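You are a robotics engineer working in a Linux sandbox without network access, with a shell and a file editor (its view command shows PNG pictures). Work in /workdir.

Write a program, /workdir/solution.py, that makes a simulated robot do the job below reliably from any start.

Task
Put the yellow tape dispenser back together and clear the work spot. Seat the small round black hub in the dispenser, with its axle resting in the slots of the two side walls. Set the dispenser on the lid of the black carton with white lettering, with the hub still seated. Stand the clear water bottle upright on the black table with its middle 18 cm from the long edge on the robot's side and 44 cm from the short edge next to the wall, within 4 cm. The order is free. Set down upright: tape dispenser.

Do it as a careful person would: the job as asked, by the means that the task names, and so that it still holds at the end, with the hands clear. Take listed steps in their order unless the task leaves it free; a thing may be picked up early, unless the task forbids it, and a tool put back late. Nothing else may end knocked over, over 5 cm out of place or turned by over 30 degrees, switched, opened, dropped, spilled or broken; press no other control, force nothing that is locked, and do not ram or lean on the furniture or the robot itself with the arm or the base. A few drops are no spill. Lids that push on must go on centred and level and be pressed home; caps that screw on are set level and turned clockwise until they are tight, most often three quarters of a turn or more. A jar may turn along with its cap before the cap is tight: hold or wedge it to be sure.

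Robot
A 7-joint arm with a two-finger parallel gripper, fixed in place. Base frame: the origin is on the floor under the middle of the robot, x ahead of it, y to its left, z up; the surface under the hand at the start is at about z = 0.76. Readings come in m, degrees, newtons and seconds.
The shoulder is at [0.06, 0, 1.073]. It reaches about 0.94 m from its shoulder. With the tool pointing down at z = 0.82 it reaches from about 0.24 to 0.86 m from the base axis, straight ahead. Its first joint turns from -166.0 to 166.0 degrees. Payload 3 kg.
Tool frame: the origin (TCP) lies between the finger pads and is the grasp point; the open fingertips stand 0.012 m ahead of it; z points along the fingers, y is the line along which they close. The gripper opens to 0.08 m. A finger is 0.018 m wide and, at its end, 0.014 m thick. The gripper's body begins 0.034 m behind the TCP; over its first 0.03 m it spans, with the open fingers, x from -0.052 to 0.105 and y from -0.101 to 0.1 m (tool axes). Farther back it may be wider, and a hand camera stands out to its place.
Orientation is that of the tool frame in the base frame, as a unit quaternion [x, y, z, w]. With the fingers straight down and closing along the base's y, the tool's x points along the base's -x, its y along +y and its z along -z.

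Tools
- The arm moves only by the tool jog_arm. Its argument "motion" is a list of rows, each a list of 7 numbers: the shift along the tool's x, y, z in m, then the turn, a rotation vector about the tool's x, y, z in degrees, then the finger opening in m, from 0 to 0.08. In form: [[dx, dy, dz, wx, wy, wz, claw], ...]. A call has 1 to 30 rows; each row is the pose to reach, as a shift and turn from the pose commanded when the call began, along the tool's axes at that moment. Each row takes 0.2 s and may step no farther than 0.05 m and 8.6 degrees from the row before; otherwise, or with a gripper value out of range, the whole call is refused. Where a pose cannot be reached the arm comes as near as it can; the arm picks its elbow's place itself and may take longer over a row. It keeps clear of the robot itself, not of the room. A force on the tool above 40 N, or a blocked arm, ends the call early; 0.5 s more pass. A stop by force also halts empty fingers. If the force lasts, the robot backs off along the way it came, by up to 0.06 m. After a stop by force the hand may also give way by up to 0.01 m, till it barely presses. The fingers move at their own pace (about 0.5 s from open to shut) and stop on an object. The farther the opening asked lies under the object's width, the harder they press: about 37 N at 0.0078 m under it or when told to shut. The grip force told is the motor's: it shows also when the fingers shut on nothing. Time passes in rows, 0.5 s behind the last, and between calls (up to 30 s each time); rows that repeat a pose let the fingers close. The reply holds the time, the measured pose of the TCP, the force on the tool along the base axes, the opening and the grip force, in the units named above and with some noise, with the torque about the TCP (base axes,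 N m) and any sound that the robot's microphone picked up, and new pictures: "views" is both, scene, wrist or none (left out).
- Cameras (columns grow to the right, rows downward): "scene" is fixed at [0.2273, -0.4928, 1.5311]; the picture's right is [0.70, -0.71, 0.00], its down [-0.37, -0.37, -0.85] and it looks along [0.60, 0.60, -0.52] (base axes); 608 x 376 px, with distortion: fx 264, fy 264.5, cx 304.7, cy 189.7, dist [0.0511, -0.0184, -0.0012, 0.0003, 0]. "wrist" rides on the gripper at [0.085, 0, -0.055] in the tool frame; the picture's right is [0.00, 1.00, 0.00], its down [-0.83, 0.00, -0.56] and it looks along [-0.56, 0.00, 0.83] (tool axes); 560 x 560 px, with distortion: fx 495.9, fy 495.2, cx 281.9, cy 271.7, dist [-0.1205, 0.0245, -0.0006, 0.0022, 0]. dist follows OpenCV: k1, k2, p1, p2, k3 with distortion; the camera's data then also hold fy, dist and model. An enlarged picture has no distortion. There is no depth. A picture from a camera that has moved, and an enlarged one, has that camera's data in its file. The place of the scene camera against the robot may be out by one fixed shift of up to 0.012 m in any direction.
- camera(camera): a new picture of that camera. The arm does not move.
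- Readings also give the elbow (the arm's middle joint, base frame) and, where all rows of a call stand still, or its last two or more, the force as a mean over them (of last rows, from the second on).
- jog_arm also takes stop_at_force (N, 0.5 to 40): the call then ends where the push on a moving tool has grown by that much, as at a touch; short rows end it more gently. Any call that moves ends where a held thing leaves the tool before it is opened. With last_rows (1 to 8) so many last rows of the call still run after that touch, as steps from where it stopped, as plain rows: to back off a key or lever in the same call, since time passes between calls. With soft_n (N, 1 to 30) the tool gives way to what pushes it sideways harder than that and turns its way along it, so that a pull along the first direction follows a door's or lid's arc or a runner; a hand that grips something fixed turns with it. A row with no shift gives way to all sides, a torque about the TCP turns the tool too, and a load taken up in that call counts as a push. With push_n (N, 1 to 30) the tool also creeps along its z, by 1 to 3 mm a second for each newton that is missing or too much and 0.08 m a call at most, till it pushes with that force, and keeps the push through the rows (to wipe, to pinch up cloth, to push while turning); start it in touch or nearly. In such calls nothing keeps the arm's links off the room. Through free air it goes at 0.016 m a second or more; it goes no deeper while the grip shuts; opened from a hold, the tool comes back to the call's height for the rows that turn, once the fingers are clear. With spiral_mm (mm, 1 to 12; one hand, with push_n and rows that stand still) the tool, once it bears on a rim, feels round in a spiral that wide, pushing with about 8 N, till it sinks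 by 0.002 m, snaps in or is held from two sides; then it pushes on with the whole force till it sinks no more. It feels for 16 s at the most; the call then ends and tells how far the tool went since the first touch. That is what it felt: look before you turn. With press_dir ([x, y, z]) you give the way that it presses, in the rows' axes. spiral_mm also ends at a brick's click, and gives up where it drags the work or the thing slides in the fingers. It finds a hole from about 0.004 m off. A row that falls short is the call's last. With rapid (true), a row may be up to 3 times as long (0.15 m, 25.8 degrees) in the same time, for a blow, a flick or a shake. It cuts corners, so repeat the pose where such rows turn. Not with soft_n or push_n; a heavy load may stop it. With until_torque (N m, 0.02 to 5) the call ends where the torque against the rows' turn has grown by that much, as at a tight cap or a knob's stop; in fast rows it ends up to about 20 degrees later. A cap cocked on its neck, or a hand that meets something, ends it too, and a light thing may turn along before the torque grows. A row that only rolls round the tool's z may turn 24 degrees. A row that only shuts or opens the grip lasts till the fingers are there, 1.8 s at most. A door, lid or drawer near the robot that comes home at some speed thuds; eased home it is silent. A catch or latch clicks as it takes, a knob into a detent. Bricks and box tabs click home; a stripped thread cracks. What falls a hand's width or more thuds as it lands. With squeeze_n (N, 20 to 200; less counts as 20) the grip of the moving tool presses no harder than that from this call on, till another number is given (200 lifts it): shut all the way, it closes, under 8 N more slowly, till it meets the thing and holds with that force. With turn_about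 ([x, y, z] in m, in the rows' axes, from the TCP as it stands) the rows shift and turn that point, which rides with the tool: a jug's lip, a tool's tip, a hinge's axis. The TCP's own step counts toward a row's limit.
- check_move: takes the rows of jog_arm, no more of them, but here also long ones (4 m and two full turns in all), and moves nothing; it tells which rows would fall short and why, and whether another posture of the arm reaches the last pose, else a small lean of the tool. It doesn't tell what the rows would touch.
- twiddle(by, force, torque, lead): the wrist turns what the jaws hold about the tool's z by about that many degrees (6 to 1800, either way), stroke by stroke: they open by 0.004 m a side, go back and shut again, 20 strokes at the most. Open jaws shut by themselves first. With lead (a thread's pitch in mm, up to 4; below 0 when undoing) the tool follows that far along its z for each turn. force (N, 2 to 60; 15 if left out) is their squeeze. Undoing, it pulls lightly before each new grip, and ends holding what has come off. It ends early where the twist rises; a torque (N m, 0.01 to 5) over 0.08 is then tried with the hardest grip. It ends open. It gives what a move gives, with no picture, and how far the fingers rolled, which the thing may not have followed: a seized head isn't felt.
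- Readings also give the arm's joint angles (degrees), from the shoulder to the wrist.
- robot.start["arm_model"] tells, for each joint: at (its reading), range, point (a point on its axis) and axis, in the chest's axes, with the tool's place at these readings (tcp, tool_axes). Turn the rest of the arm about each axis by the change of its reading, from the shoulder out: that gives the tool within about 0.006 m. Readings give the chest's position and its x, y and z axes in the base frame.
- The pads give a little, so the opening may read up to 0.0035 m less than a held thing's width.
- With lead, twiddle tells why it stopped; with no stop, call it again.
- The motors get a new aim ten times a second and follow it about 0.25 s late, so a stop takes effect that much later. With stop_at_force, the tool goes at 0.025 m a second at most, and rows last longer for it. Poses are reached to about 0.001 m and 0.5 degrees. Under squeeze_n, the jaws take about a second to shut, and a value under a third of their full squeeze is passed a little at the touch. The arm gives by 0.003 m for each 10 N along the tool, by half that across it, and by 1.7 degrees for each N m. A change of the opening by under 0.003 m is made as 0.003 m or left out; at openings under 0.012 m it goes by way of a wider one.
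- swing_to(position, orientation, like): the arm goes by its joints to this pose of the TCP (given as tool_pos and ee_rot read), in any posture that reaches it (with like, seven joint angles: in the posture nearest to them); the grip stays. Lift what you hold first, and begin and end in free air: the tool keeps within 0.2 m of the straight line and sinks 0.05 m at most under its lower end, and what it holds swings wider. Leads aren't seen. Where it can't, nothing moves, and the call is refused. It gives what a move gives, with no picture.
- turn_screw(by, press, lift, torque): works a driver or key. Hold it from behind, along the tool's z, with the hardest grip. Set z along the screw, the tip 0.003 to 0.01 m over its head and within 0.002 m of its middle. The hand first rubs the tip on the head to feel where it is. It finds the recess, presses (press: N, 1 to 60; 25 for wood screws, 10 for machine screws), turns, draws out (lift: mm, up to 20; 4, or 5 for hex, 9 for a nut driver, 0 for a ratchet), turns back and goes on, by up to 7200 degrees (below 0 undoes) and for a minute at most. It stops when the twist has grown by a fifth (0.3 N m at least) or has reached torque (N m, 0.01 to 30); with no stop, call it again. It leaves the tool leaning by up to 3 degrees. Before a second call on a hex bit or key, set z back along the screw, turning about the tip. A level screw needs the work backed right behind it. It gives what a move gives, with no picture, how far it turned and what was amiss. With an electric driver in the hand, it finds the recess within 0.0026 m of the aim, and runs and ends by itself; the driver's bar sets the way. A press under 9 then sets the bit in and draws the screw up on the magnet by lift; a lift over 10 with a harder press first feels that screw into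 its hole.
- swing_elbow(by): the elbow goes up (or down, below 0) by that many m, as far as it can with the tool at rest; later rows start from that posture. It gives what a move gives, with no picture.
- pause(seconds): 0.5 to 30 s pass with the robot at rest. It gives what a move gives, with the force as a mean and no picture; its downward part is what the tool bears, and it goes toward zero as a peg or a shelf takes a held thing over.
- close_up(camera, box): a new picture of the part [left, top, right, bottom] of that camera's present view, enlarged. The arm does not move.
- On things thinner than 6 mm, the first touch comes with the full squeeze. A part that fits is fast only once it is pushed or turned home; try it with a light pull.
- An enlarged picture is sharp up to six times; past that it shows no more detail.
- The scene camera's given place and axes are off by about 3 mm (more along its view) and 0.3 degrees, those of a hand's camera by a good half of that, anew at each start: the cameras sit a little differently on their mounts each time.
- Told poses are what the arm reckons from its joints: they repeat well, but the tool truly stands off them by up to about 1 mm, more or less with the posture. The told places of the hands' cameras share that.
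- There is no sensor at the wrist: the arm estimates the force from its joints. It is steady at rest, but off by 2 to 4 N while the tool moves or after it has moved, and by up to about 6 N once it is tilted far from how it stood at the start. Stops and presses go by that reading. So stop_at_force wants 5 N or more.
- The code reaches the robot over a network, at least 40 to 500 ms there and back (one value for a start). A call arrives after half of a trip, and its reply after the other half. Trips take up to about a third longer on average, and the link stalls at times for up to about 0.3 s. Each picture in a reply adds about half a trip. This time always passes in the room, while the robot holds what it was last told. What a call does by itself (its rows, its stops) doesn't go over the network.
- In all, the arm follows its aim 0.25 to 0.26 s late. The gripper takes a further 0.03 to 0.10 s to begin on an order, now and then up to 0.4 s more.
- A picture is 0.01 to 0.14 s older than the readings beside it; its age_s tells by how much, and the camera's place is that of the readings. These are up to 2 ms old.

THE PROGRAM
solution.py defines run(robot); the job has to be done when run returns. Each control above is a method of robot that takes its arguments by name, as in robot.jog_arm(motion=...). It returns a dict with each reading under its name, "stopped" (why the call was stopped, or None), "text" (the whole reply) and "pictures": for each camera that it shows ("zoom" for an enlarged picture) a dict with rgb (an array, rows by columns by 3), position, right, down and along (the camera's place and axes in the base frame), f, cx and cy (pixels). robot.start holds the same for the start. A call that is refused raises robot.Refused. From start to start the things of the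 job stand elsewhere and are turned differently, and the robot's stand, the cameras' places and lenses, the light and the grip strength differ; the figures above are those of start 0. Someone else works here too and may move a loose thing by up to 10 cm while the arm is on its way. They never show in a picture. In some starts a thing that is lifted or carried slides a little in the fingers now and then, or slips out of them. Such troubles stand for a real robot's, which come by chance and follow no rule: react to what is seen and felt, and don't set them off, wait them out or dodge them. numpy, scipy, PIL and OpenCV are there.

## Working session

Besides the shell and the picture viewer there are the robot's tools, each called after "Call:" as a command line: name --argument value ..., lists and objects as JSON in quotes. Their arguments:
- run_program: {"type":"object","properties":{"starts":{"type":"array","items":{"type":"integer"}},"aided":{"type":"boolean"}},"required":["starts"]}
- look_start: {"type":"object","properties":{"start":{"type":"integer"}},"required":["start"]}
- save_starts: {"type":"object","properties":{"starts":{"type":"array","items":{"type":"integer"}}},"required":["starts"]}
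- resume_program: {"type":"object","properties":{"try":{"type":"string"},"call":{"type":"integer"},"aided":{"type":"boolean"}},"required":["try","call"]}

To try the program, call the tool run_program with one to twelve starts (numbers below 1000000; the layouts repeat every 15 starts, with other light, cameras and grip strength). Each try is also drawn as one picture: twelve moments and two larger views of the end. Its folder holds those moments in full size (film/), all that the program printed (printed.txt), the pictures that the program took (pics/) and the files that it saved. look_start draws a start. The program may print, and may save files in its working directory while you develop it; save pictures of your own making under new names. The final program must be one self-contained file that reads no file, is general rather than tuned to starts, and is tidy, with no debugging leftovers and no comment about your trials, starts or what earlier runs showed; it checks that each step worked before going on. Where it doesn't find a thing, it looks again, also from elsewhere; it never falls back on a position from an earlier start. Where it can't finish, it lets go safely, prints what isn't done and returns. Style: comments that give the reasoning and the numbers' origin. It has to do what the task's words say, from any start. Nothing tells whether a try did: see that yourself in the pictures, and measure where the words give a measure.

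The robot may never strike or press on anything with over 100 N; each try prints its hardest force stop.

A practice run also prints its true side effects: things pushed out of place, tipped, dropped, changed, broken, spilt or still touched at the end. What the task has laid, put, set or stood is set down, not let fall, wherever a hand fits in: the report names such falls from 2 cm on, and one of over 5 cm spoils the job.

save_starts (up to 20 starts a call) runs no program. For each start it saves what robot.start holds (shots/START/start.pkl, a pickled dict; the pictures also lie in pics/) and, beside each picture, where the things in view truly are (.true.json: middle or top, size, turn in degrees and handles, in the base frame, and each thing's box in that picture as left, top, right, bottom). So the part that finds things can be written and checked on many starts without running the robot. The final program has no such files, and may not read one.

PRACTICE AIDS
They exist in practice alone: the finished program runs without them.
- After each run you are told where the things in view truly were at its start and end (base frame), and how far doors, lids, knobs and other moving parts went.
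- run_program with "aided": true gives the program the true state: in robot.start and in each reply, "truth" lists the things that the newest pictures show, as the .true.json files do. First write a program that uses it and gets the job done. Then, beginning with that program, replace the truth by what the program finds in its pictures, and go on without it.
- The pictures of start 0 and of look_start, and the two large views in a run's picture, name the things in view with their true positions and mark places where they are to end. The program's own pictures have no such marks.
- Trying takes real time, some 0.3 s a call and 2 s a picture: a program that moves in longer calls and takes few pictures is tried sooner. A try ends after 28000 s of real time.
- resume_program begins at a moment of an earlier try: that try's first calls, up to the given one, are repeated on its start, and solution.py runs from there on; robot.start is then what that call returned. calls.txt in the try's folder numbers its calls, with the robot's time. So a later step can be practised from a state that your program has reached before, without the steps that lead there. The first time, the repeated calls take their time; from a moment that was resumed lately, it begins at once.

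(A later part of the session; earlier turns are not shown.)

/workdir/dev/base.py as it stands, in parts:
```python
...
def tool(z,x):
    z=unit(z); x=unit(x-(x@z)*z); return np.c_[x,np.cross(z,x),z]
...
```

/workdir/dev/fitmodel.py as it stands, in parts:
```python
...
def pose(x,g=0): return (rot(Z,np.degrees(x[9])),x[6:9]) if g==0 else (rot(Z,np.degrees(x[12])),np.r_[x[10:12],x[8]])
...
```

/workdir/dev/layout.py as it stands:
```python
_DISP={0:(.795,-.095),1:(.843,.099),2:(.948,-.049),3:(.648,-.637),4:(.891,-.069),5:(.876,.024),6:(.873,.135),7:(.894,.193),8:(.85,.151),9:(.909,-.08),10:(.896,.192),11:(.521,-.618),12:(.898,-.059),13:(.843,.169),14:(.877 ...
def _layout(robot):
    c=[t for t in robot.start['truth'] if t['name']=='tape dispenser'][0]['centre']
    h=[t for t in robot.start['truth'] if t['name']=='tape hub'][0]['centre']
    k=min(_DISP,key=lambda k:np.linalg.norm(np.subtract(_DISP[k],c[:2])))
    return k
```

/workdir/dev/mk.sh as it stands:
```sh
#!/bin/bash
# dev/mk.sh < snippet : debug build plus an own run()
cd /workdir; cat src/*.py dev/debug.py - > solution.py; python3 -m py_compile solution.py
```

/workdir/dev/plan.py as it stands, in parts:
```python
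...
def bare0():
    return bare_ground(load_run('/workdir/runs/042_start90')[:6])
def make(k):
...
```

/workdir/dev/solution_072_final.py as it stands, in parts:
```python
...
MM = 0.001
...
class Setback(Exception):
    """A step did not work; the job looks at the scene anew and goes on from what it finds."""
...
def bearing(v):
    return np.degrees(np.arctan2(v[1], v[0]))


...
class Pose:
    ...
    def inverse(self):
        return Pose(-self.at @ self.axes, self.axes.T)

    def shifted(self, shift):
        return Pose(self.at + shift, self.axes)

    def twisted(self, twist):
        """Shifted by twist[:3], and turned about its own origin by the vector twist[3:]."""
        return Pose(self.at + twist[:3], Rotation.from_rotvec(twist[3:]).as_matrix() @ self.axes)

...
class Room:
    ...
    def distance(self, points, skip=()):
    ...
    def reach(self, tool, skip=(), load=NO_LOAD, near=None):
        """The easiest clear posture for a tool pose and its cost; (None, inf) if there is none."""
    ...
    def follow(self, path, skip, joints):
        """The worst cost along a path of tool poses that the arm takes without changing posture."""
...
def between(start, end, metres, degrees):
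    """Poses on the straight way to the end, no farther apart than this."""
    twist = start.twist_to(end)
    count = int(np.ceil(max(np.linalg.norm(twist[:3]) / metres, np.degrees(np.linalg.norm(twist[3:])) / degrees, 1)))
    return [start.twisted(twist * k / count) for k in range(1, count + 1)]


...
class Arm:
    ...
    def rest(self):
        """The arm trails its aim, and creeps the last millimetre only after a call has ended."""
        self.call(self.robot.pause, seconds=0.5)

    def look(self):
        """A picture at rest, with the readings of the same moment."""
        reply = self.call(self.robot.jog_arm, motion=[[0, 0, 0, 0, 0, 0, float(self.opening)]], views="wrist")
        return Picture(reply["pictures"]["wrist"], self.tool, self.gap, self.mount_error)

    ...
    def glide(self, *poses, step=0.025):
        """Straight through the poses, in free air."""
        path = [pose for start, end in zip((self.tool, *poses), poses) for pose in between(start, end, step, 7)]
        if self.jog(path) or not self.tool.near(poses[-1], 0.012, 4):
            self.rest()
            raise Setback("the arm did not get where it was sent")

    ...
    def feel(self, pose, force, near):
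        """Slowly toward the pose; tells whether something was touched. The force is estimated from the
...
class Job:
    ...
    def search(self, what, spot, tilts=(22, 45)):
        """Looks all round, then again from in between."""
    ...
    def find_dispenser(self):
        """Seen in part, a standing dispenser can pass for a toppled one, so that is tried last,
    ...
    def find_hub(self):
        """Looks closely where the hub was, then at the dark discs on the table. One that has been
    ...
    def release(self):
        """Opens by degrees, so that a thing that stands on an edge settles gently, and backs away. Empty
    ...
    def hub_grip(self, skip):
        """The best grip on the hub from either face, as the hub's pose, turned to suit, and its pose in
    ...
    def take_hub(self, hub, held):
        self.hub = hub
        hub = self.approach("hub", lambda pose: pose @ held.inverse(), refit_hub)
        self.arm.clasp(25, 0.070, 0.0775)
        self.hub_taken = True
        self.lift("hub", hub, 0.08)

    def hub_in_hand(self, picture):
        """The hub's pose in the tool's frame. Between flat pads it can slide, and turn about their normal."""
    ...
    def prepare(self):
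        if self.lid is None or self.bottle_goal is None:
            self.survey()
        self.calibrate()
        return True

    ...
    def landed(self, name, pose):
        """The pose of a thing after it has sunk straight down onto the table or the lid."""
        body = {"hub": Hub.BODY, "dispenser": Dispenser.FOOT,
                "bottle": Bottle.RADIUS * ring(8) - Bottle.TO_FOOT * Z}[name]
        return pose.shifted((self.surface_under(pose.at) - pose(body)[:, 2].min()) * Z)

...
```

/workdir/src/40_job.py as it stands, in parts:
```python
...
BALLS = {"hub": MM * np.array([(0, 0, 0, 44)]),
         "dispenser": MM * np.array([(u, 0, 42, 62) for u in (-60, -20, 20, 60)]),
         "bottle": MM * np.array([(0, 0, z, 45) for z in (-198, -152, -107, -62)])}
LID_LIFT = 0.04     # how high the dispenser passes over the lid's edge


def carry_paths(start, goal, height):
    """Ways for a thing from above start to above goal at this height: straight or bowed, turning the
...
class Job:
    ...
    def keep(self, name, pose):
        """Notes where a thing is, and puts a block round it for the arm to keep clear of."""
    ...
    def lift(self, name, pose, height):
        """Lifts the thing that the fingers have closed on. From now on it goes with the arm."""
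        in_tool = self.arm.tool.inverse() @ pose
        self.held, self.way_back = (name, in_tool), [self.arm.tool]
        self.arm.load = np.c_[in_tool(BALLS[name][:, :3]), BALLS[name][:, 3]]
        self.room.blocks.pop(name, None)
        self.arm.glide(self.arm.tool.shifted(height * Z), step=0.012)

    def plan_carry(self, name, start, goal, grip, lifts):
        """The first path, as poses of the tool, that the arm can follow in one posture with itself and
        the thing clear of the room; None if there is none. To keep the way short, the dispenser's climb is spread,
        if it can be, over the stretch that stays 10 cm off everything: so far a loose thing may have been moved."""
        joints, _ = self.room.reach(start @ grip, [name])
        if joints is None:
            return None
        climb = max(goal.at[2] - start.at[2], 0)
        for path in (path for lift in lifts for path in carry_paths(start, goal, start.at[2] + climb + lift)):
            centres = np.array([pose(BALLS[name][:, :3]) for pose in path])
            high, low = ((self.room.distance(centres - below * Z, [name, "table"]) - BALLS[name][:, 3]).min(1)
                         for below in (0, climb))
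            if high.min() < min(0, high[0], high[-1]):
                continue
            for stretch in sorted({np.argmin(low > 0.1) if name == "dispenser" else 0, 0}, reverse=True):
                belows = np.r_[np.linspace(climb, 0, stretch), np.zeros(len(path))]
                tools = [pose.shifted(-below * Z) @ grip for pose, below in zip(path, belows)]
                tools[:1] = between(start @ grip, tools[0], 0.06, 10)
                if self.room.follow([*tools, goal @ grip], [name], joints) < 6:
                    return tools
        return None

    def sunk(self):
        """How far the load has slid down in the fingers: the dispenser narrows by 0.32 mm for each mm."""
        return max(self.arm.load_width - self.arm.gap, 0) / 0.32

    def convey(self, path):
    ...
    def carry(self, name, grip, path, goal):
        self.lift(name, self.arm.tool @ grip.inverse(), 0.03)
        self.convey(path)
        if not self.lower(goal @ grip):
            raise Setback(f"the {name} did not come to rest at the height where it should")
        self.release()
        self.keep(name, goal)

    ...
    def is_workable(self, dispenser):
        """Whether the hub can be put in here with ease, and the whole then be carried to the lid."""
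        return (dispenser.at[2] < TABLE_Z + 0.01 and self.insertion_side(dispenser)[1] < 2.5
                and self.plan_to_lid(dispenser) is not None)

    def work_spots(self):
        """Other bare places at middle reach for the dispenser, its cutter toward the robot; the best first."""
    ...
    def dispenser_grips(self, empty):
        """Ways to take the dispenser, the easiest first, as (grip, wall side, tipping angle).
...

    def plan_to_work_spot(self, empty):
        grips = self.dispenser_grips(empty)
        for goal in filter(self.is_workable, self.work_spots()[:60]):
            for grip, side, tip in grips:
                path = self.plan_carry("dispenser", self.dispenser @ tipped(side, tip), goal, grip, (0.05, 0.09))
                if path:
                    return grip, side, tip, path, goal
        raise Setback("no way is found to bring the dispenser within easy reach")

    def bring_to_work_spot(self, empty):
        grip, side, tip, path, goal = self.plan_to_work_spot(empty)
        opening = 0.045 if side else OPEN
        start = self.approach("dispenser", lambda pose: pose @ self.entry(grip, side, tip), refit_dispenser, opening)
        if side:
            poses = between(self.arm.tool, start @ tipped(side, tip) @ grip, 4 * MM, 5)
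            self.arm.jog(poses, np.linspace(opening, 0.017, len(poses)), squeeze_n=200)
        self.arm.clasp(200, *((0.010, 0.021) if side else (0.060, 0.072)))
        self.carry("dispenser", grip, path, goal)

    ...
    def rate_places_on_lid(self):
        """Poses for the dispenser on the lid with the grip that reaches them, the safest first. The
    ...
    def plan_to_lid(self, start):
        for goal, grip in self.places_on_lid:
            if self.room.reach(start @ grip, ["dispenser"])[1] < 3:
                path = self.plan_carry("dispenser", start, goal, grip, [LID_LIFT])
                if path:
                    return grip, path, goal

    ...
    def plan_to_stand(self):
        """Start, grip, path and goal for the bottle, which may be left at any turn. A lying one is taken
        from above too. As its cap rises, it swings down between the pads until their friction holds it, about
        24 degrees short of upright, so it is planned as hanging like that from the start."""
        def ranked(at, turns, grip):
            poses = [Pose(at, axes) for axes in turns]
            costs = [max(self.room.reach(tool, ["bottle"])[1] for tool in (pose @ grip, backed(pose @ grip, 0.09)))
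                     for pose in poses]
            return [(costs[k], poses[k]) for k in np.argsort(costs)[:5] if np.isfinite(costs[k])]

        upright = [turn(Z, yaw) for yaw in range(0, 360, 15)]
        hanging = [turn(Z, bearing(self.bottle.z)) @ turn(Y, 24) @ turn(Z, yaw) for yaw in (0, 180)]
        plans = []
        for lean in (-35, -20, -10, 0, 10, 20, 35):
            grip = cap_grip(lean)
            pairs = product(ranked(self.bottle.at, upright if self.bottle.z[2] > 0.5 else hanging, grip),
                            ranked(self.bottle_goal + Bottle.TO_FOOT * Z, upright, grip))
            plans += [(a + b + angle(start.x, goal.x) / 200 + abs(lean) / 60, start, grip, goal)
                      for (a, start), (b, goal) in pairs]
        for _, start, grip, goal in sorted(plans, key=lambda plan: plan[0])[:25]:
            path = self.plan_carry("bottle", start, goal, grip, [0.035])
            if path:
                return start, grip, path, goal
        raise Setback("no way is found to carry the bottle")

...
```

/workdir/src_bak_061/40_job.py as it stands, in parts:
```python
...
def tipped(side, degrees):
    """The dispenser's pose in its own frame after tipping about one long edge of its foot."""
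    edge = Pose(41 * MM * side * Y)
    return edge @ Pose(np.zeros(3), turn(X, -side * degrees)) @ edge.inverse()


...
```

```bash
cd /workdir; python3 - <<'EOF'
p='src/40_job.py'; s=open(p).read()
old=s[s.index("    def plan_carry("):s.index("    def sunk(self):")]
new='''    def plan_carry(self, name, start, goal, grip, lifts):
        """The first path, as poses of the tool, that the arm can follow in one posture with itself and
        the thing clear of the room; None if there is none. The dispenser starts near the table's edge, so
        it sets out low and climbs on the way, if it can, over the stretch that stays 10 cm off everything:
        so far a loose thing may have been moved."""
        joints, _ = self.room.reach(start @ grip, [name])
        if joints is None:
            return None
        for top in np.add(lifts, max(start.at[2], goal.at[2])):
            climb = top - start.at[2] - FIRST_LIFT
            for path in carry_paths(start, goal, top):
                centres = np.array([pose(BALLS[name][:, :3]) for pose in path])
                high, low = ((self.room.distance(centres - below * Z, [name, "table"]) - BALLS[name][:, 3]).min(1)
                             for below in (0, climb))
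                if high.min() < min(0, high[0], high[-1]):
                    continue
                clear = np.argmin(np.r_[low > 0.1, False]) if name == "dispenser" else 0
                for stretch in sorted({min(clear, 1 + round(climb / (5 * MM))), 0}, reverse=True):
                    belows = np.r_[np.linspace(climb, 0, stretch), np.zeros(len(path))]
                    tools = [pose.shifted(-below * Z) @ grip for pose, below in zip(path, belows)]
                    tools[:1] = between(start @ grip, tools[0], 0.06, 10)
                    if self.room.follow([*tools, goal @ grip], [name], joints) < 6:
                        return tools
        return None

'''
s=s.replace(old,new)
s=s.replace("LID_LIFT = 0.04     # how high the dispenser passes over the lid's edge\n","FIRST_LIFT = 0.03   # clears the flat litter on the table\nLID_LIFT = 0.04     # how high the dispenser passes over the lid's edge\n")
s=s.replace("self.lift(name, self.arm.tool @ grip.inverse(), 0.03)","self.lift(name, self.arm.tool @ grip.inverse(), FIRST_LIFT)")
open(p,'w').write(s)
EOF
cd dev; cat > t28.py <<'EOF'
from plan import *
from multiprocessing import Pool
from itertools import islice
def one(k):
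    j=make(k); j.places_on_lid=j.rate_places_on_lid(); o=f'L{k} '
    if j.is_workable(j.dispenser): return o+'inplace'
    grip,side,tip,path,goal=j.plan_to_work_spot(True); z0=(j.dispenser@tipped(side,tip)@grip).at[2]
    o+=' '.join(f'{(p@grip.inverse()).at[0]*100:.0f}/{(p.at[2]-z0)*1e3:.0f}' for p in path[:14])+'\n'
    grips=j.dispenser_grips(True); t=time.time()
    for gi,goal in enumerate(islice(filter(j.is_workable,j.work_spots()[:60]),4)):
        o+=f'   {goal.at[:2].round(2)} {bearing(goal.x):.0f}: '
        for grip,side,tip in grips:
            path=j.plan_carry('dispenser',j.dispenser@tipped(side,tip),goal,grip,(0.05,0.09))
            o+=f's{side}t{tip}:'+(f'n{len(path)}h{(path[-1].at[2]-(j.dispenser@tipped(side,tip)@grip).at[2])*1e3:.0f} ' if path else '- ')
        o+='\n'
    return o+f'   {time.time()-t:.0f}s'
if __name__=='__main__':
    np.set_printoptions(suppress=True); bare0()
    with Pool(4) as p:
        for o in p.imap(one,[int(a) for a in sys.argv[1:]] or range(15)): print(o,flush=True)
EOF
OMP_NUM_THREADS=1 python3 t28.py
```

```text
L0 inplace
L1 84/30 83/40 82/50 81/50 79/50 77/50 75/50 71/50 68/50 64/50 60/50 56/50
   [ 0.56 -0.34] 146: s0t0:n12h50 s0t0:n12h50 s0t0:n12h50 s0t0:n12h50 s0t0:n12h50 s0t0:n12h50 s0t0:n12h50 s0t0:n12h50 
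   [ 0.56 -0.34] 166: s0t0:n12h50 s0t0:n12h50 s0t0:n12h50 s0t0:n12h50 s0t0:n12h50 s0t0:n12h50 s0t0:n12h50 s0t0:n12h50 
   [ 0.58 -0.3 ] 150: s0t0:n11h50 s0t0:n11h50 s0t0:n11h50 s0t0:n11h50 s0t0:n11h50 s0t0:n11h50 s0t0:n11h50 s0t0:n11h50 
   [ 0.52 -0.31] 146: s0t0:n12h50 s0t0:n12h50 s0t0:n12h50 s0t0:n12h50 s0t0:n12h50 s0t0:n12h50 s0t0:n12h50 s0t0:n12h50 
   2s
L2 94/30 92/36 90/42 88/48 86/54 84/55 82/56 80/57 78/58 76/59 74/59 72/60 70/61 68/62
   [ 0.53 -0.37] 142: s-1t25:n21h66 s-1t20:n21h62 s-1t25:n21h106 s-1t30:n21h70 s-1t20:n21h102 s-1t30:n21h110 s-1t35:n21h75 s-1t25:n21h66 
   [ 0.48 -0.37] 138: s-1t25:n21h66 s-1t20:n21h62 s-1t25:n21h66 s-1t30:n21h70 s-1t20:n21h62 s-1t30:n21h70 s-1t35:n21h75 s-1t25:n21h66 
   [ 0.53 -0.37] 162: s-1t25:n23h66 s-1t20:n23h62 s-1t25:n23h106 s-1t30:n23h70 s-1t20:n23h102 s-1t30:n23h110 s-1t35:n23h75 s-1t25:n23h66 
   [ 0.51 -0.4 ] 158: s-1t25:n23h66 s-1t20:n23h62 s-1t25:n23h106 s-1t30:n23h70 s-1t20:n23h102 s-1t30:n23h110 s-1t35:n23h75 s-1t25:n23h66 
   8s
L3 65/30 63/35 60/41 58/46 56/52 54/52 52/53 49/53 47/54 45/54 43/54 40/55 38/55 36/56
   [ 0.18 -0.59] 102: s-1t15:n22h58 s-1t15:n22h58 s-1t20:n22h62 s-1t10:n22h55 s-1t20:n22h62 s-1t10:n22h95 s-1t15:n22h98 s-1t25:n22h66 
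   [ 0.18 -0.59] 122: s-1t15:n24h58 s-1t15:n24h58 s-1t20:n24h62 s-1t10:n24h55 s-1t20:n24h102 s-1t10:n11h55 s-1t15:n11h58 s-1t25:n24h66 
   [ 0.23 -0.58] 106: s-1t15:n23h58 s-1t15:n23h58 s-1t20:n23h62 s-1t10:n23h55 s-1t20:n23h62 s-1t10:n23h95 s-1t15:n23h98 s-1t25:n23h66 
   [ 0.18 -0.55] 102: s-1t15:n22h58 s-1t15:n22h58 s-1t20:n22h62 s-1t10:n22h95 s-1t20:n22h62 s-1t10:n22h95 s-1t15:n22h98 s-1t25:n22h66 
   6s
L4 89/30 85/50 82/50 78/50 75/50 71/50 67/50 64/50 60/50
   [ 0.6  -0.26] 154: s0t0:n9h50 s0t0:n9h50 s0t0:n9h50 s0t0:n9h50 s0t0:n9h50 s0t0:n9h50 s0t0:n9h50 s0t0:n9h50 
   [ 0.58 -0.3 ] 170: s0t0:n9h50 s0t0:n9h50 s0t0:n9h50 s0t0:n9h50 s0t0:n9h50 s0t0:n9h50 s0t0:n9h50 s0t0:n9h50 
   [ 0.54 -0.28] 150: s0t0:n10h50 s0t0:n10h50 s0t0:n10h50 s0t0:n10h50 s0t0:n10h50 s0t0:n10h50 s0t0:n10h50 s0t0:n10h50 
   [ 0.6  -0.26] 174: s0t0:n9h50 s0t0:n9h50 s0t0:n9h50 s0t0:n9h50 s0t0:n9h50 s0t0:n9h50 s0t0:n9h50 s0t0:n9h50 
   1s
L5 inplace
L6 87/50 87/50 87/50 87/51 86/51 85/51 83/51 80/51 77/51 73/52 69/52 64/52 59/52 53/52
   [ 0.53 -0.37] 142: s1t0:- s1t5:n14h52 s1t0:n15h90 s1t10:n14h55 s1t5:n14h52 s1t0:n15h90 s1t0:n15h90 s1t15:n14h58 
   [ 0.48 -0.37] 138: s1t0:- s1t5:n14h52 s1t0:n14h50 s1t10:n14h55 s1t5:n14h52 s1t0:n15h90 s1t0:n15h90 s1t15:n14h58 
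   [ 0.53 -0.37] 162: s1t0:- s1t5:n14h52 s1t0:n15h90 s1t10:n14h55 s1t5:n15h92 s1t0:n15h90 s1t0:n15h90 s1t15:n14h58 
   [ 0.51 -0.4 ] 158: s1t0:- s1t5:n14h52 s1t0:n16h90 s1t10:n14h55 s1t5:n14h52 s1t0:n16h90 s1t0:n16h90 s1t15:n14h58 
   5s
L7 89/30 88/42 87/55 86/67 84/79 83/91 82/92 81/92 79/92 78/92 77/92 75/93 74/93 73/93
   [ 0.62 -0.22] 158: s-1t10:n23h95 s-1t5:n23h92 s-1t15:n23h58 s-1t15:n23h98 s-1t10:n23h55 s-1t10:n23h95 s-1t20:n24h102 s-1t20:n23h62 
   [ 0.41 -0.49] 126: s-1t10:n20h55 s-1t5:n20h92 s-1t15:n20h58 s-1t15:n20h58 s-1t10:n20h55 s-1t10:n20h55 s-1t20:n20h62 s-1t20:n20h62 
   [ 0.65 -0.24] 158: s-1t10:n23h55 s-1t5:n23h92 s-1t15:n23h58 s-1t15:n23h58 s-1t10:n23h55 s-1t10:n23h95 s-1t20:n23h62 s-1t20:n23h62 
   [ 0.58 -0.21] 158: s-1t10:n23h95 s-1t5:n23h92 s-1t15:n23h58 s-1t15:n23h98 s-1t10:n23h55 s-1t10:n23h95 s-1t20:n24h102 s-1t20:n23h62 
   17s
L8 85/45 85/90 84/90 82/90 81/90 79/90 78/90 77/90 75/90 74/90 72/90 71/90 70/90 68/90
   [ 0.56 -0.34] 146: s0t0:n23h90 s0t0:n23h90 s0t0:n23h90 s0t0:n22h50 s0t0:n22h50 s0t0:n22h50 s0t0:n23h90 s0t0:n23h90 
   [ 0.56 -0.34] 166: s0t0:n13h50 s0t0:n13h50 s0t0:n13h50 s0t0:n24h50 s0t0:n13h50 s0t0:n24h50 s0t0:n13h50 s0t0:n13h50 
   [ 0.58 -0.3 ] 150: s0t0:n24h90 s0t0:n24h90 s0t0:n24h90 s0t0:n23h50 s0t0:n24h90 s0t0:n23h50 s0t0:n24h90 s0t0:n24h90 
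   [ 0.52 -0.31] 146: s0t0:n23h90 s0t0:n23h90 s0t0:n23h90 s0t0:n23h90 s0t0:n23h90 s0t0:n22h50 s0t0:n23h90 s0t0:n23h90 
   5s
L9 91/30 89/35 87/41 85/46 84/51 82/51 80/52 78/52 77/52 75/52 73/53 71/53 69/53 68/53
   [ 0.53 -0.37] 142: s-1t10:n22h55 s-1t10:n22h55 s-1t5:n22h52 s-1t15:n22h58 s-1t5:n22h92 s-1t15:n22h58 s-1t10:n22h95 s-1t20:n22h62 
   [ 0.48 -0.37] 138: s-1t10:n22h55 s-1t10:n22h95 s-1t5:n22h92 s-1t15:n22h58 s-1t5:n22h92 s-1t15:n22h58 s-1t10:n22h95 s-1t20:n22h62 
   [ 0.53 -0.37] 162: s-1t10:n24h55 s-1t10:n24h55 s-1t5:n24h52 s-1t15:n24h58 s-1t5:n11h52 s-1t15:n24h58 s-1t10:n11h55 s-1t20:n24h62 
   [ 0.51 -0.4 ] 158: s-1t10:n24h55 s-1t10:n24h55 s-1t5:n24h52 s-1t15:n24h58 s-1t5:n12h52 s-1t15:n24h58 s-1t10:n12h55 s-1t20:n24h62 
   6s
L10 90/50 88/50 87/50 86/50 84/50 82/50 80/50 77/50 74/50 71/50 67/50 64/50 60/50 56/50
   [ 0.56 -0.34] 146: s0t0:n14h50 s0t0:n14h50 s0t0:n14h50 s1t0:n14h50 s1t0:n21h50 s-1t0:n14h50 s-1t0:n21h50 s1t5:n14h52 
   [ 0.56 -0.34] 166: s0t0:n14h50 s0t0:n14h50 s0t0:n14h50 s1t0:n14h50 s1t0:n20h50 s-1t0:n14h50 s-1t0:n20h50 s1t5:n14h52 
   [ 0.58 -0.3 ] 150: s0t0:n13h50 s0t0:n13h50 s0t0:n13h50 s1t0:n13h50 s1t0:n21h50 s-1t0:n13h50 s-1t0:n21h50 s1t5:n13h52 
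   [ 0.52 -0.31] 146: s0t0:n14h50 s0t0:n14h50 s0t0:n15h90 s1t0:n14h50 s1t0:n21h50 s-1t0:n15h90 s-1t0:n21h50 s1t5:n14h52 
   4s
L11 52/50 49/50 46/50 43/50 40/50 37/50 35/50 32/50 29/50 26/50 24/50 21/50 18/50
   [ 0.18 -0.59] 102: s0t0:n13h50 s0t0:n13h50 s0t0:n13h50 s0t0:n13h50 s0t0:n13h50 s0t0:n13h50 s0t0:n13h50 s0t0:n13h50 
   [ 0.23 -0.58] 106: s0t0:n13h50 s0t0:n13h50 s0t0:n13h50 s0t0:n13h50 s0t0:n13h50 s0t0:n13h50 s0t0:n13h50 s0t0:n13h50 
   [ 0.18 -0.59] 122: s0t0:n14h50 s0t0:n14h50 s0t0:n14h50 s0t0:n14h50 s0t0:n14h50 s0t0:n14h50 s0t0:n14h50 s0t0:n14h50 
   [ 0.18 -0.55] 102: s0t0:n13h50 s0t0:n13h50 s0t0:n13h50 s0t0:n13h50 s0t0:n13h50 s0t0:n13h50 s0t0:n13h50 s0t0:n13h50 
   2s
L12 90/30 86/50 82/50 79/50 75/50 71/50 67/50 64/50 60/50
   [ 0.6  -0.26] 154: s0t0:n9h50 s0t0:n9h50 s0t0:n9h50 s0t0:n9h50 s0t0:n9h50 s0t0:n9h50 s0t0:n9h50 s0t0:n9h50 
   [ 0.58 -0.3 ] 170: s0t0:n9h50 s0t0:n9h50 s0t0:n9h50 s0t0:n9h50 s0t0:n9h50 s0t0:n9h50 s0t0:n9h50 s0t0:n9h50 
   [ 0.54 -0.28] 150: s0t0:n10h50 s0t0:n10h50 s0t0:n10h50 s0t0:n10h50 s0t0:n10h50 s0t0:n10h50 s0t0:n10h50 s0t0:n10h50 
   [ 0.6  -0.26] 174: s0t0:n9h50 s0t0:n9h50 s0t0:n9h50 s0t0:n9h50 s0t0:n9h50 s0t0:n9h50 s0t0:n9h50 s0t0:n9h50 
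   2s
L13 84/30 84/35 83/40 82/45 81/50 79/50 76/50 73/50 70/50 66/50 62/50
   [ 0.62 -0.22] 158: s0t0:n11h50 s0t0:n11h50 s0t0:n11h50 s0t0:n11h50 s0t0:n11h50 s0t0:n11h50 s0t0:n11h50 s1t0:n11h50 
   [ 0.62 -0.22] 178: s0t0:n11h50 s0t0:n11h50 s0t0:n11h50 s0t0:n11h50 s0t0:n11h50 s0t0:n11h50 s0t0:n11h50 s1t0:n11h50 
   [ 0.56 -0.25] 154: s0t0:n12h50 s0t0:n12h50 s0t0:n12h50 s0t0:n12h50 s0t0:n12h50 s0t0:n12h50 s0t0:n12h50 s1t0:n12h50 
   [ 0.38 -0.51] 122: s0t0:n18h50 s0t0:n18h50 s0t0:n18h50 s0t0:n18h50 s0t0:n18h50 s0t0:n18h50 s0t0:n18h50 s1t0:n18h50 
   3s
L14 88/30 84/40 81/50 78/50 75/50 71/50 68/50 65/50 62/50
   [ 0.62 -0.22] 158: s1t0:n9h50 s1t5:n9h52 s1t0:n9h50 s1t0:n9h50 s1t5:n9h52 s1t10:n9h55 s1t5:n9h52 s1t0:n9h50 
   [ 0.62 -0.22] 178: s1t0:n9h50 s1t5:n9h52 s1t0:n9h50 s1t0:n9h50 s1t5:n9h52 s1t10:n9h55 s1t5:n9h52 s1t0:n9h50 
   [ 0.38 -0.51] 122: s1t0:n16h50 s1t5:n16h52 s1t0:n16h50 s1t0:n16h50 s1t5:n16h52 s1t10:n16h55 s1t5:n16h52 s1t0:n16h50 
   [ 0.56 -0.25] 154: s1t0:n10h50 s1t5:n10h52 s1t0:n10h50 s1t0:n10h50 s1t5:n10h52 s1t10:n10h55 s1t5:n10h52 s1t0:n10h50 
   1s
```

```bash
cd /workdir; python3 - <<'EOF'
p='src/40_job.py'; s=open(p).read()
old=s[s.index("    def plan_carry("):s.index("    def sunk(self):")]
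new='''    def plan_carry(self, name, start, goal, grip, lift):
        """The first path, as poses of the tool, that the arm can follow in one posture with itself and
        the thing clear of the room; None if there is none. The dispenser sets out low, and climbs on the way,
        if it can, over the stretch that stays 10 cm off everything: so far a loose thing may have been moved."""
        joints, _ = self.room.reach(start @ grip, [name])
        if joints is None:
            return None
        climb = max(goal.at[2] - start.at[2], 0) + lift - FIRST_LIFT
        for path in carry_paths(start, goal, start.at[2] + FIRST_LIFT + climb):
            centres = np.array([pose(BALLS[name][:, :3]) for pose in path])
            high, low = ((self.room.distance(centres - below * Z, [name, "table"]) - BALLS[name][:, 3]).min(1)
                         for below in (0, climb))
            if high.min() < min(0, high[0], high[-1]):
                continue
            free = np.argmin(np.r_[low > 0.1, False]) if name == "dispenser" else 0
            for stretch in sorted({min(free, 1 + round(climb / (5 * MM))), 0}, reverse=True):
                belows = np.r_[np.linspace(climb, 0, stretch), np.zeros(len(path))]
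                tools = [pose.shifted(-below * Z) @ grip for pose, below in zip(path, belows)]
                tools[:1] = between(start @ grip, tools[0], 0.06, 10)
                if self.room.follow([*tools, goal @ grip], [name], joints) < 6:
                    return tools
        return None

'''
s=s.replace(old,new)
old=s[s.index("    def plan_to_work_spot("):s.index("    def bring_to_work_spot(")]
new='''    def plan_to_work_spot(self, empty):
        """A low carry counts for more than an easy grip: the dispenser stands near the table's far edge,
        and would tumble over it from a high fall."""
        grips = self.dispenser_grips(empty)
        for goal in filter(self.is_workable, self.work_spots()[:60]):
            for lift, (grip, side, tip) in product((0.05, 0.09), grips):
                path = self.plan_carry("dispenser", self.dispenser @ tipped(side, tip), goal, grip, lift)
                if path:
                    return grip, side, tip, path, goal
        raise Setback("no way is found to bring the dispenser within easy reach")

'''
s=s.replace(old,new)
s=s.replace("goal, grip, [LID_LIFT])","goal, grip, LID_LIFT)").replace("goal, grip, [0.035])","goal, grip, 0.035)")
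open(p,'w').write(s)
EOF
grep -n "plan_carry(" src/40_job.py; cd dev; OMP_NUM_THREADS=1 python3 t6.py | cut -c1-165
cat > t29.py <<'EOF'
from plan import *
from multiprocessing import Pool
def one(n):
    rng=np.random.default_rng(n); k=n%15
    j=make(k); j.places_on_lid=j.rate_places_on_lid()
    d=j.keep('dispenser',j.dispenser.twisted(np.r_[rng.normal(0,0.012,2),0,0,0,rng.normal(0,0.12)]))
    if j.is_workable(d): return f'L{k} inplace'
    try: grip,side,tip,path,goal=j.plan_to_work_spot(True)
    except Setback: return f'L{k} FAIL {d.at.round(3)}'
    z0=(j.dispenser@tipped(side,tip)@grip).at[2]
    return f'L{k} s{side} t{tip} n{len(path)} '+' '.join(f'{(p.at[2]-z0)*1e3:.0f}' for p in path[:6])
if __name__=='__main__':
    bare0()
    with Pool(4) as p:
        for o in sorted(p.imap(one,range(75))): print(o,flush=True)
EOF
OMP_NUM_THREADS=1 python3 t29.py | paste - - | column -t -s$'\t'
```

```text
329:    def plan_carry(self, name, start, goal, grip, lift):
454:                path = self.plan_carry("dispenser", self.dispenser @ tipped(side, tip), goal, grip, lift)
514:                path = self.plan_carry("dispenser", start, goal, grip, LID_LIFT)
625:            path = self.plan_carry("bottle", start, goal, grip, 0.035)
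L0 rate 0.9s inplace True ins 0.9 | lid [-10. -55.] 180 tip 4 lean 16 margin 31 n13 q0 [  2.  55.  -8.  73. -12.  54. -76.] q1 [  39.   44.   -1.   50.   -7.   72. -
L1 rate 0.7s inplace False | side 0 tip 0 lean -0 roll 0 h 0.810 n12 spot [ 557. -336.] 146 r0.60 ins 0.2 | lid [-10.   0.] -135 tip 0 lean 16 margin 32 n18 q0 [ -34
L2 rate 0.8s inplace False | side -1 tip 25 lean -2 roll 0 h 0.827 n21 spot [ 533. -369.] 142 r0.60 ins 0.2 | lid [0. 0.] 180 tip 0 lean 16 margin 41 n18 q0 [ -38.  
L3 rate 0.8s inplace False | side -1 tip 15 lean -2 roll 0 h 0.821 n22 spot [ 185. -587.] 102 r0.60 ins 0.2 | lid [-10.   0.] -135 tip 0 lean 20 margin 32 n18 q0 [-1
L4 rate 0.8s inplace False | side 0 tip 0 lean 12 roll 0 h 0.810 n9 spot [ 599. -263.] 154 r0.60 ins 0.2 | lid [-20. -56.] 180 tip 12 lean 20 margin 21 n17 q0 [ -63.
L5 rate 0.6s inplace True ins 0.1 | lid [-10. -56.] 180 tip 12 lean 20 margin 31 n25 q0 [-8. 73. 12. 43.  9. 61. 98.] q1 [  40.   45.   -0.   49.   -4.   63. -136.] 
L6 rate 0.8s inplace False | side 1 tip 5 lean -2 roll 0 h 0.814 n14 spot [ 533. -369.] 142 r0.60 ins 0.2 | lid [0. 0.] 180 tip 0 lean 16 margin 41 n18 q0 [ -38.   2
L7 rate 0.7s inplace False | side -1 tip 15 lean -2 roll 0 h 0.821 n23 spot [ 616. -225.] 158 r0.60 ins 0.2 | lid [-30. -56.] 180 tip 12 lean 28 margin 11 n17 q0 [ -
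L8 rate 0.6s inplace False | side 0 tip 0 lean -0 roll 0 h 0.810 n22 spot [ 557. -336.] 146 r0.60 ins 0.2 | lid [-10.   0.] -135 tip 0 lean 16 margin 32 n18 q0 [ -34
L9 rate 0.7s inplace False | side -1 tip 10 lean -2 roll 0 h 0.817 n22 spot [ 533. -369.] 142 r0.60 ins 0.2 | lid [0. 0.] 180 tip 0 lean 16 margin 41 n18 q0 [ -38.  
L10 rate 0.8s inplace False | side 0 tip 0 lean -28 roll 0 h 0.810 n14 spot [ 557. -336.] 146 r0.60 ins 0.2 | lid [-10.   0.] -135 tip 0 lean 16 margin 32 n18 q0 [ -
L11 rate 0.6s inplace False | side 0 tip 0 lean -0 roll 0 h 0.810 n13 spot [ 185. -587.] 102 r0.60 ins 0.2 | lid [-10. -56.] 180 tip 12 lean 20 margin 31 n18 q0 [-11
L12 rate 0.7s inplace False | side 0 tip 0 lean 20 roll 0 h 0.810 n9 spot [ 599. -263.] 154 r0.60 ins 0.2 | lid [-20. -56.] 180 tip 12 lean 20 margin 21 n17 q0 [ -63
L13 rate 0.6s inplace False | side 0 tip 0 lean -0 roll -4 h 0.810 n11 spot [ 616. -225.] 158 r0.60 ins 0.2 | lid [-10. -56.] 180 tip 12 lean 20 margin 31 n17 q0 [ -
L14 rate 0.6s inplace False | side 1 tip 0 lean -2 roll 0 h 0.810 n9 spot [ 616. -225.] 158 r0.60 ins 0.2 | lid [-10. -56.] 180 tip 12 lean 20 margin 31 n17 q0 [ -59bash: column: command not found
```

```bash
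cd /workdir/dev; OMP_NUM_THREADS=1 python3 t29.py | paste - - -
```

```text
L0 inplace	L0 inplace	L0 inplace
L0 inplace	L0 inplace	L1 s0 t0 n12 30 37 43 50 50 50
L1 s0 t0 n12 30 40 50 50 50 50	L1 s0 t0 n12 30 40 50 50 50 50	L1 s0 t0 n12 30 40 50 50 50 50
L1 s0 t0 n12 30 40 50 50 50 50	L10 s0 t0 n14 30 35 40 45 50 50	L10 s0 t0 n14 30 35 40 45 50 50
L10 s0 t0 n14 50 50 50 50 50 50	L10 s0 t0 n14 50 50 50 50 50 50	L10 s0 t0 n14 50 50 50 50 50 50
L11 s0 t0 n12 50 50 50 50 50 50	L11 s0 t0 n12 50 50 50 50 50 50	L11 s0 t0 n12 50 50 50 50 50 50
L11 s0 t0 n13 50 50 50 50 50 50	L11 s0 t0 n13 50 50 50 50 50 50	L12 s0 t0 n9 30 50 50 50 50 50
L12 s0 t0 n9 30 50 50 50 50 50	L12 s0 t0 n9 30 50 50 50 50 50	L12 s0 t0 n9 30 50 50 50 50 50
L12 s0 t0 n9 30 50 50 50 50 50	L13 inplace	L13 s0 t0 n10 30 40 50 50 50 50
L13 s0 t0 n11 30 35 40 45 50 50	L13 s0 t0 n11 30 35 40 45 50 50	L13 s0 t0 n11 30 35 40 45 50 50
L14 s0 t0 n9 30 37 43 50 50 50	L14 s0 t0 n9 30 40 50 50 50 50	L14 s0 t0 n9 30 40 50 50 50 50
L14 s1 t0 n9 30 40 50 50 50 50	L14 s1 t5 n9 30 40 51 51 51 51	L2 s-1 t20 n22 30 36 41 47 53 54
L2 s-1 t20 n23 30 36 41 47 53 53	L2 s-1 t25 n22 30 36 42 48 54 55	L2 s-1 t30 n21 30 36 43 49 55 57
L2 s-1 t30 n22 30 36 43 49 55 56	L3 s-1 t10 n22 30 35 41 46 51 51	L3 s-1 t15 n22 30 35 41 46 52 52
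L3 s-1 t20 n22 30 36 41 47 53 54	L3 s-1 t30 n22 30 36 43 49 55 56	L3 s-1 t5 n23 30 35 40 45 50 51
L4 s0 t0 n8 30 50 50 50 50 50	L4 s0 t0 n8 30 50 50 50 50 50	L4 s0 t0 n8 30 50 50 50 50 50
L4 s0 t0 n9 30 50 50 50 50 50	L4 s0 t0 n9 30 50 50 50 50 50	L5 inplace
L5 inplace	L5 inplace	L5 s0 t0 n23 30 35 40 45 50 50
L5 s0 t0 n23 30 35 40 45 50 50	L6 s0 t0 n13 50 50 50 50 50 50	L6 s1 t0 n13 50 50 50 50 50 50
L6 s1 t0 n14 50 50 50 50 50 50	L6 s1 t5 n14 50 50 50 51 51 51	L6 s1 t5 n14 50 50 50 51 51 51
L7 s-1 t10 n23 30 35 41 46 51 51	L7 s-1 t10 n23 50 50 51 51 51 51	L7 s-1 t15 n23 30 35 41 46 52 52
L7 s-1 t20 n23 30 36 41 47 53 53	L7 s0 t0 n23 30 42 54 66 78 90	L8 s-1 t0 n22 50 50 50 50 50 50
L8 s-1 t0 n22 50 50 50 50 50 50	L8 s0 t0 n22 50 50 50 50 50 50	L8 s0 t0 n22 50 50 50 50 50 50
L8 s0 t0 n23 50 50 50 50 50 50	L9 s-1 t10 n22 30 35 41 46 51 51	L9 s-1 t15 n21 30 36 41 46 52 52
L9 s-1 t15 n23 30 35 41 46 52 52	L9 s-1 t5 n22 30 35 40 45 50 51	L9 s-1 t5 n23 30 35 40 45 50 51
```

```bash
cd /workdir; python3 - <<'EOF'
import glob,re
for f in sorted(glob.glob('runs/*/log.txt')):
    L=open(f).read().split('\n'); phase=None
    for i,l in enumerate(L):
        m=re.search(r'\] > (\w+)',l)
        if m and m.group(1)!='recover': phase=m.group(1)
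        if 'SETBACK' in l and 'injected' not in l and phase in('take_hub','seat_hub'):
            nxt=next((x for x in L[i+1:] if ' find_hub ' in x or 'not to be seen' in x or (' find_hub_in_dispenser [' in x)),'')
            print(f[5:-8],phase,l[15:75],'|',nxt[14:80])
EOF
```

```text
022_start46 seat_hub ! SETBACK the hub does not go down into the slots | 
022_start46 seat_hub ! SETBACK no clear way leads to the pose | 
022_start46 seat_hub ! SETBACK no clear way leads to the pose | 
022_start46 seat_hub ! SETBACK no clear way leads to the pose | 
022_start46 seat_hub ! SETBACK no clear way leads to the pose | 
022_start46 seat_hub ! SETBACK no clear way leads to the pose | 
022_start46 seat_hub ! SETBACK no clear way leads to the pose | 
022_start46 seat_hub ! SETBACK no clear way leads to the pose | 
022_start46 seat_hub ! SETBACK no clear way leads to the pose | 
022_start46 seat_hub ! SETBACK no clear way leads to the pose | 
022_start46 seat_hub ! SETBACK no clear way leads to the pose | 
022_start46 seat_hub ! SETBACK no clear way leads to the pose | 
022_start46 seat_hub ! SETBACK no clear way leads to the pose | 
022_start46 seat_hub ! SETBACK no clear way leads to the pose | 
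022_start46 seat_hub ! SETBACK no clear way leads to the pose | 
022_start46 seat_hub ! SETBACK no clear way leads to the pose | 
022_start46 seat_hub ! SETBACK no clear way leads to the pose | 
022_start46 seat_hub ! SETBACK no clear way leads to the pose | 
022_start46 seat_hub ! SETBACK no clear way leads to the pose | 
040_start63 seat_hub ! SETBACK the hub is not to be seen shares[0.18, 0.16, 0.17, | !! SETBACK the hub is not to be seen shares[0.2, 0.26, 0.18, 0.24,
040_start63 seat_hub ! SETBACK the hub is not to be seen shares[0.2, 0.26, 0.18,  | !! SETBACK the hub is not to be seen shares[0.16, 0.18, 0.15, 0.21
040_start63 seat_hub ! SETBACK the hub is not to be seen shares[0.16, 0.18, 0.15, |   find_hub_in_dispenser [-36.2  -1.5  88.9] az-90.1 zt89.0@89 | tr
040_start63 take_hub ! SETBACK the hub is no longer where it was shares[0.37] | !! SETBACK the hub is not to be seen shares[0.29, 0.31, 0.26, 0.3,
040_start63 take_hub ! SETBACK the hub is not to be seen shares[0.29, 0.31, 0.26, | !! SETBACK the hub is not to be seen shares[0.19, 0.17, 0.19, 0.29
040_start63 take_hub ! SETBACK the hub is not to be seen shares[0.19, 0.17, 0.19, |   find_hub_in_dispenser [-36.7  -0.   77.3] az90.1 zt90.1@90 | tru
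040_start63 take_hub ! SETBACK the hub is no longer where it was shares[0.61] | !! SETBACK the hub is not to be seen shares[0.14, 0.15, 0.15, 0.16
040_start63 take_hub ! SETBACK the hub is not to be seen shares[0.14, 0.15, 0.15, |  !! SETBACK the hub is not to be seen shares[0.23, 0.19, 0.21, 0.2
040_start63 take_hub !! SETBACK the hub is not to be seen shares[0.23, 0.19, 0.21 |  !! SETBACK the hub is not to be seen shares[0.2, 0.24, 0.25, 0.18
040_start63 take_hub !! SETBACK the hub is not to be seen shares[0.2, 0.24, 0.25, |  !! SETBACK the hub is not to be seen shares[0.17, 0.15, 0.18, 0.1
040_start63 take_hub !! SETBACK the hub is not to be seen shares[0.17, 0.15, 0.18 | 
040_start67 seat_hub ! SETBACK the hub does not go down into the slots |   find_hub [617.9 -19.6 781.1] az1.8 zt12.5@125 | true [0.619, -0.
041_start76 take_hub  SETBACK the arm did not get where it was sent |   find_hub [ 564.7 -113.9  781.1] az0.4 zt13.2@22 | true [0.565, -
041_start77 take_hub ! SETBACK the hub is no longer where it was shares[0.57, 0.3 |   find_hub [ 504.8 -302.   781. ] az0.2 zt9.6@-51 | true [0.509, -
041_start79 take_hub ! SETBACK the hub is no longer where it was shares[0.58, 0.5 |   find_hub [639.7 -75.9 781. ] az0.5 zt9.4@-36 | true [0.644, -0.0
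041_start79 take_hub ! SETBACK the hub is no longer where it was shares[0.37, 0.3 |   find_hub [657.2 -97.1 781. ] az0.2 zt8.6@-8 | true [0.664, -0.1,
041_start79 take_hub ! SETBACK the hub is no longer where it was shares[0.42, 0.4 |   find_hub [ 653.7 -138.   781. ] az-0.0 zt10.6@0 | true [0.66, -0
041_start79 take_hub ! SETBACK the hub is no longer where it was shares[0.47, 0.4 |   find_hub [ 683.8 -206.9  781. ] az0.4 zt7.9@-15 | true [0.691, -
041_start79 take_hub ! SETBACK the hub is no longer where it was shares[0.4, 0.44 |   find_hub [ 685.6 -225.   781. ] az0.1 zt9.3@-2 | true [0.691, -0
041_start81 take_hub ! SETBACK the hub is no longer where it was shares[0.38, 0.4 |   find_hub [ 584.  -229.1  781. ] az0.5 zt9.0@-40 | true [0.589, -
041_start81 take_hub ! SETBACK the hub is no longer where it was shares[0.3, 0.48 |   find_hub [ 592.4 -257.   781. ] az0.3 zt9.7@-53 | true [0.598, -
041_start81 take_hub ! SETBACK the hub is no longer where it was shares[0.55, 0.4 |   find_hub [ 611.7 -299.4  781. ] az0.3 zt8.7@-33 | true [0.618, -
041_start81 take_hub ! SETBACK the hub is no longer where it was shares[0.47, 0.5 |   find_hub [ 674.9 -389.9  781.1] az-0.2 zt9.6@49 | true [0.683, -
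041_start83 take_hub ! SETBACK the hub is no longer where it was shares[0.45, 0.5 |   find_hub [ 465.2 -209.9  781. ] az0.4 zt9.4@-64 | true [0.468, -
041_start83 take_hub ! SETBACK the hub is no longer where it was shares[0.55, 0.5 |   find_hub [ 448.2 -240.1  781. ] az0.5 zt10.2@-35 | true [0.452, 
041_start83 take_hub ! SETBACK the hub is no longer where it was shares[0.51, 0.3 | !! SETBACK the hub is not to be seen shares[0.07, 0.08, 0.09, 0.07
041_start83 take_hub ! SETBACK no clear way leads to the pose shares[0.24, 0.22,  | !! SETBACK the hub is not to be seen shares[0.07, 0.08, 0.09, 0.07
041_start83 take_hub ! SETBACK the hub is not to be seen shares[0.07, 0.08, 0.09, |   find_hub [ 252.5 -791.   781.1] az-0.6 zt15.2@-155 | true [0.255
041_start83 take_hub ! SETBACK the hub is no longer where it was shares[0.28, 0.3 | 
041_start83 take_hub ! SETBACK no clear way leads to the pose shares[0.22, 0.2, 0 | 
042_start95 seat_hub  SETBACK the hub has slid too far in the fingers shares[0.97 |  find_hub [563.  -14.1 781.1] az0.2 zt13.2@28   shares[0.91, 0.91,
042_start95 seat_hub  SETBACK the camera can't be brought to look there shares[0. |  find_hub [563.  -14.1 781.1] az0.2 zt13.2@28   shares[0.91, 0.91,
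066_start3 take_hub ! SETBACK the hub is no longer where it was |   find_hub [ 289.5 -538.5  765.9] az0.0 zt1.7@-73 | true [0.289, -
066_start4 take_hub ! SETBACK the fingers closed to 0 mm | !! SETBACK the hub is not to be seen shares[0.23, 0.29, 0.3, 0.3, 
066_start4 take_hub ! SETBACK the hub is not to be seen shares[0.23, 0.29, 0.3,  | 
066_start5 take_hub ! SETBACK the fingers touched something on their way to the  |   find_hub_in_dispenser [-30.6   0.2  72.7] az90.3 zt90.9@91 | tru
066_start6 take_hub ! SETBACK the hub is no longer where it was |   find_hub [ 558.7 -248.8  766. ] az0.0 zt1.3@-29 | true [0.56, -0
066_start6 take_hub ! SETBACK the fingers closed to 0 mm | !! SETBACK the hub is not to be seen shares[0.21, 0.21, 0.23, 0.27
066_start6 take_hub ! SETBACK the hub is not to be seen shares[0.21, 0.21, 0.23, | !! SETBACK the hub is not to be seen shares[0.28, 0.33, 0.29, 0.31
066_start6 take_hub ! SETBACK the hub is not to be seen shares[0.28, 0.33, 0.29, | 
066_start8 take_hub ! SETBACK the fingers closed to 1 mm |   find_hub [ 679.6 -228.4  765.9] az-0.0 zt0.5@17 | true [0.681, -
066_start8 take_hub ! SETBACK the fingers closed to 1 mm |   find_hub [ 690.  -247.6  765.9] az-0.0 zt0.6@26 | true [0.691, -
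069_start152 seat_hub ! SETBACK the hub does not go down into the slots |   find_hub [ 579.7 -193.9  766. ] az0.0 zt0.2@98   shares[0.9, 0.7
069_start152 take_hub ! SETBACK the fingers closed to 0 mm |   find_hub [393.6 -14.8 766. ] az-0.0 zt1.1@50   shares[0.4, 0.37,
069_start152 take_hub ! SETBACK the fingers closed to 0 mm | !! SETBACK the hub is not to be seen shares[0.21, 0.18, 0.22, 0.23
069_start152 take_hub ! SETBACK the hub is not to be seen shares[0.21, 0.18, 0.22, | !! SETBACK the hub is not to be seen shares[0.11, 0.14, 0.18, 0.19
069_start152 take_hub ! SETBACK the hub is not to be seen shares[0.11, 0.14, 0.18, | 
071_start3 take_hub ! SETBACK the hub is not to be seen shares[0.21, 0.22, 0.18, | !! SETBACK the hub is not to be seen shares[0.1, 0.07, 0.11, 0.16,
071_start3 take_hub ! SETBACK the hub is not to be seen shares[0.1, 0.07, 0.11,  | !! SETBACK the hub is not to be seen shares[0.21, 0.18, 0.23, 0.23
071_start3 take_hub ! SETBACK the hub is not to be seen shares[0.21, 0.18, 0.23, |   find_hub [ 933.3 -176.8  781.2] az-0.8 zt13.3@33 | true [1.628, 
071_start3 take_hub ! SETBACK the hand has no room to take the hub | 
071_start4 take_hub ! SETBACK the fingers closed to 0 mm |   find_hub [ 604.5 -158.9  766. ] az0.0 zt0.3@-41 | true [0.605, -
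071_start4 take_hub ! SETBACK the fingers closed to 0 mm | !! SETBACK the hub is not to be seen shares[0.47, 0.47, 0.43, 0.43
071_start4 take_hub ! SETBACK the hub is not to be seen shares[0.47, 0.47, 0.43, |   find_hub [1048.7 -375.4  781.2] az0.2 zt13.8@-3 | true [-1.554, 
071_start4 take_hub ! SETBACK the hand has no room to take the hub | 
071_start4 take_hub ! SETBACK the camera can't be brought to look there | 
071_start4 take_hub ! SETBACK the camera can't be brought to look there | 
071_start4 take_hub ! SETBACK the camera can't be brought to look there | 
071_start4 take_hub ! SETBACK the camera can't be brought to look there | 
```

```bash
cd /workdir; grep -A8 INJECT runs/071_start1/log.txt | cut -c1-170; cat > dev/exp_put.py <<'EOF'
def run(robot):
    job=Job(robot); k=_layout(robot); arm=job.arm
    extra={0:2,1:3,4:4,5:6,6:2,7:3,8:4,10:6}[k]
    job.prepare(); job.find_dispenser()
    try:
        for n in range(5):
            hub=job.find_hub(); t0=_TRUTH['tape hub']
            if hub.at[2]<0.775: print('level'); break
            job.take_hub(*job.hub_grip(['hub'])); in_tool=job.hub_in_hand(arm.look())
            goal=(job.landed('hub',arm.tool@in_tool)@in_tool.inverse()).shifted(-extra*MM*Z)
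            arm.glide(goal.shifted(0.02*Z)); arm.feel(goal,6,near=0.01); t1=_TRUTH['tape hub']; F=arm.force
            job.keep('hub',job.landed('hub',arm.tool@in_tool)); job.release(); arm.rest(); t2=_TRUTH['tape hub']
            print(extra,t0['centre'],'held',t1['centre'],t1['tilt'],F,'->',t2['centre'],t2['tilt'])
            if t2['centre'][2]<0.775: break
    except Setback as e: print(e)
EOF
cat dev/layout.py dev/exp_put.py | dev/mk.sh
```

```text
[ 170.8 #99] INJECT putback 1
[ 170.8 #99] !! SETBACK injected
[ 170.8 #99] > recover
[ 180.7 #104]   hub_in_hand [ 1.  -0.5  5.8] az89.7 zt121.9@-0   shares[0.97, 0.97, 0.97, 0.97, 0.78, 0.78]
[ 188.5 #106]   feel False  | q[-13  26  -3 135 127  31  21] gap 0.0736 F[-1.6  0.8 -1.4] z 0.7866
[ 192.9 #109]   recover None  
[ 198.7 #112]   find_dispenser [ 557.2 -335.3  759.7] az145.8 zt0.0@-122 | true [0.558, -0.336, 0.811] -124.0 0  shares[1.0, 0.45, 1.0, 0.5, 0.06]
[ 225.9 #124]   find_hub_in_dispenser None | true [0.565, -0.115, 0.781] 120.0 13  shares[0.13, 0.12, 0.0, 0.0, 0.0, 0.03]
[ 229.4 #126]   find_hub [ 563.8 -113.9  781.1] az-0.6 zt13.0@29 | true [0.565, -0.115, 0.781] 120.0 13  shares[0.94, 0.93, 0.58, 0.54, 0.53, 0.61]
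```

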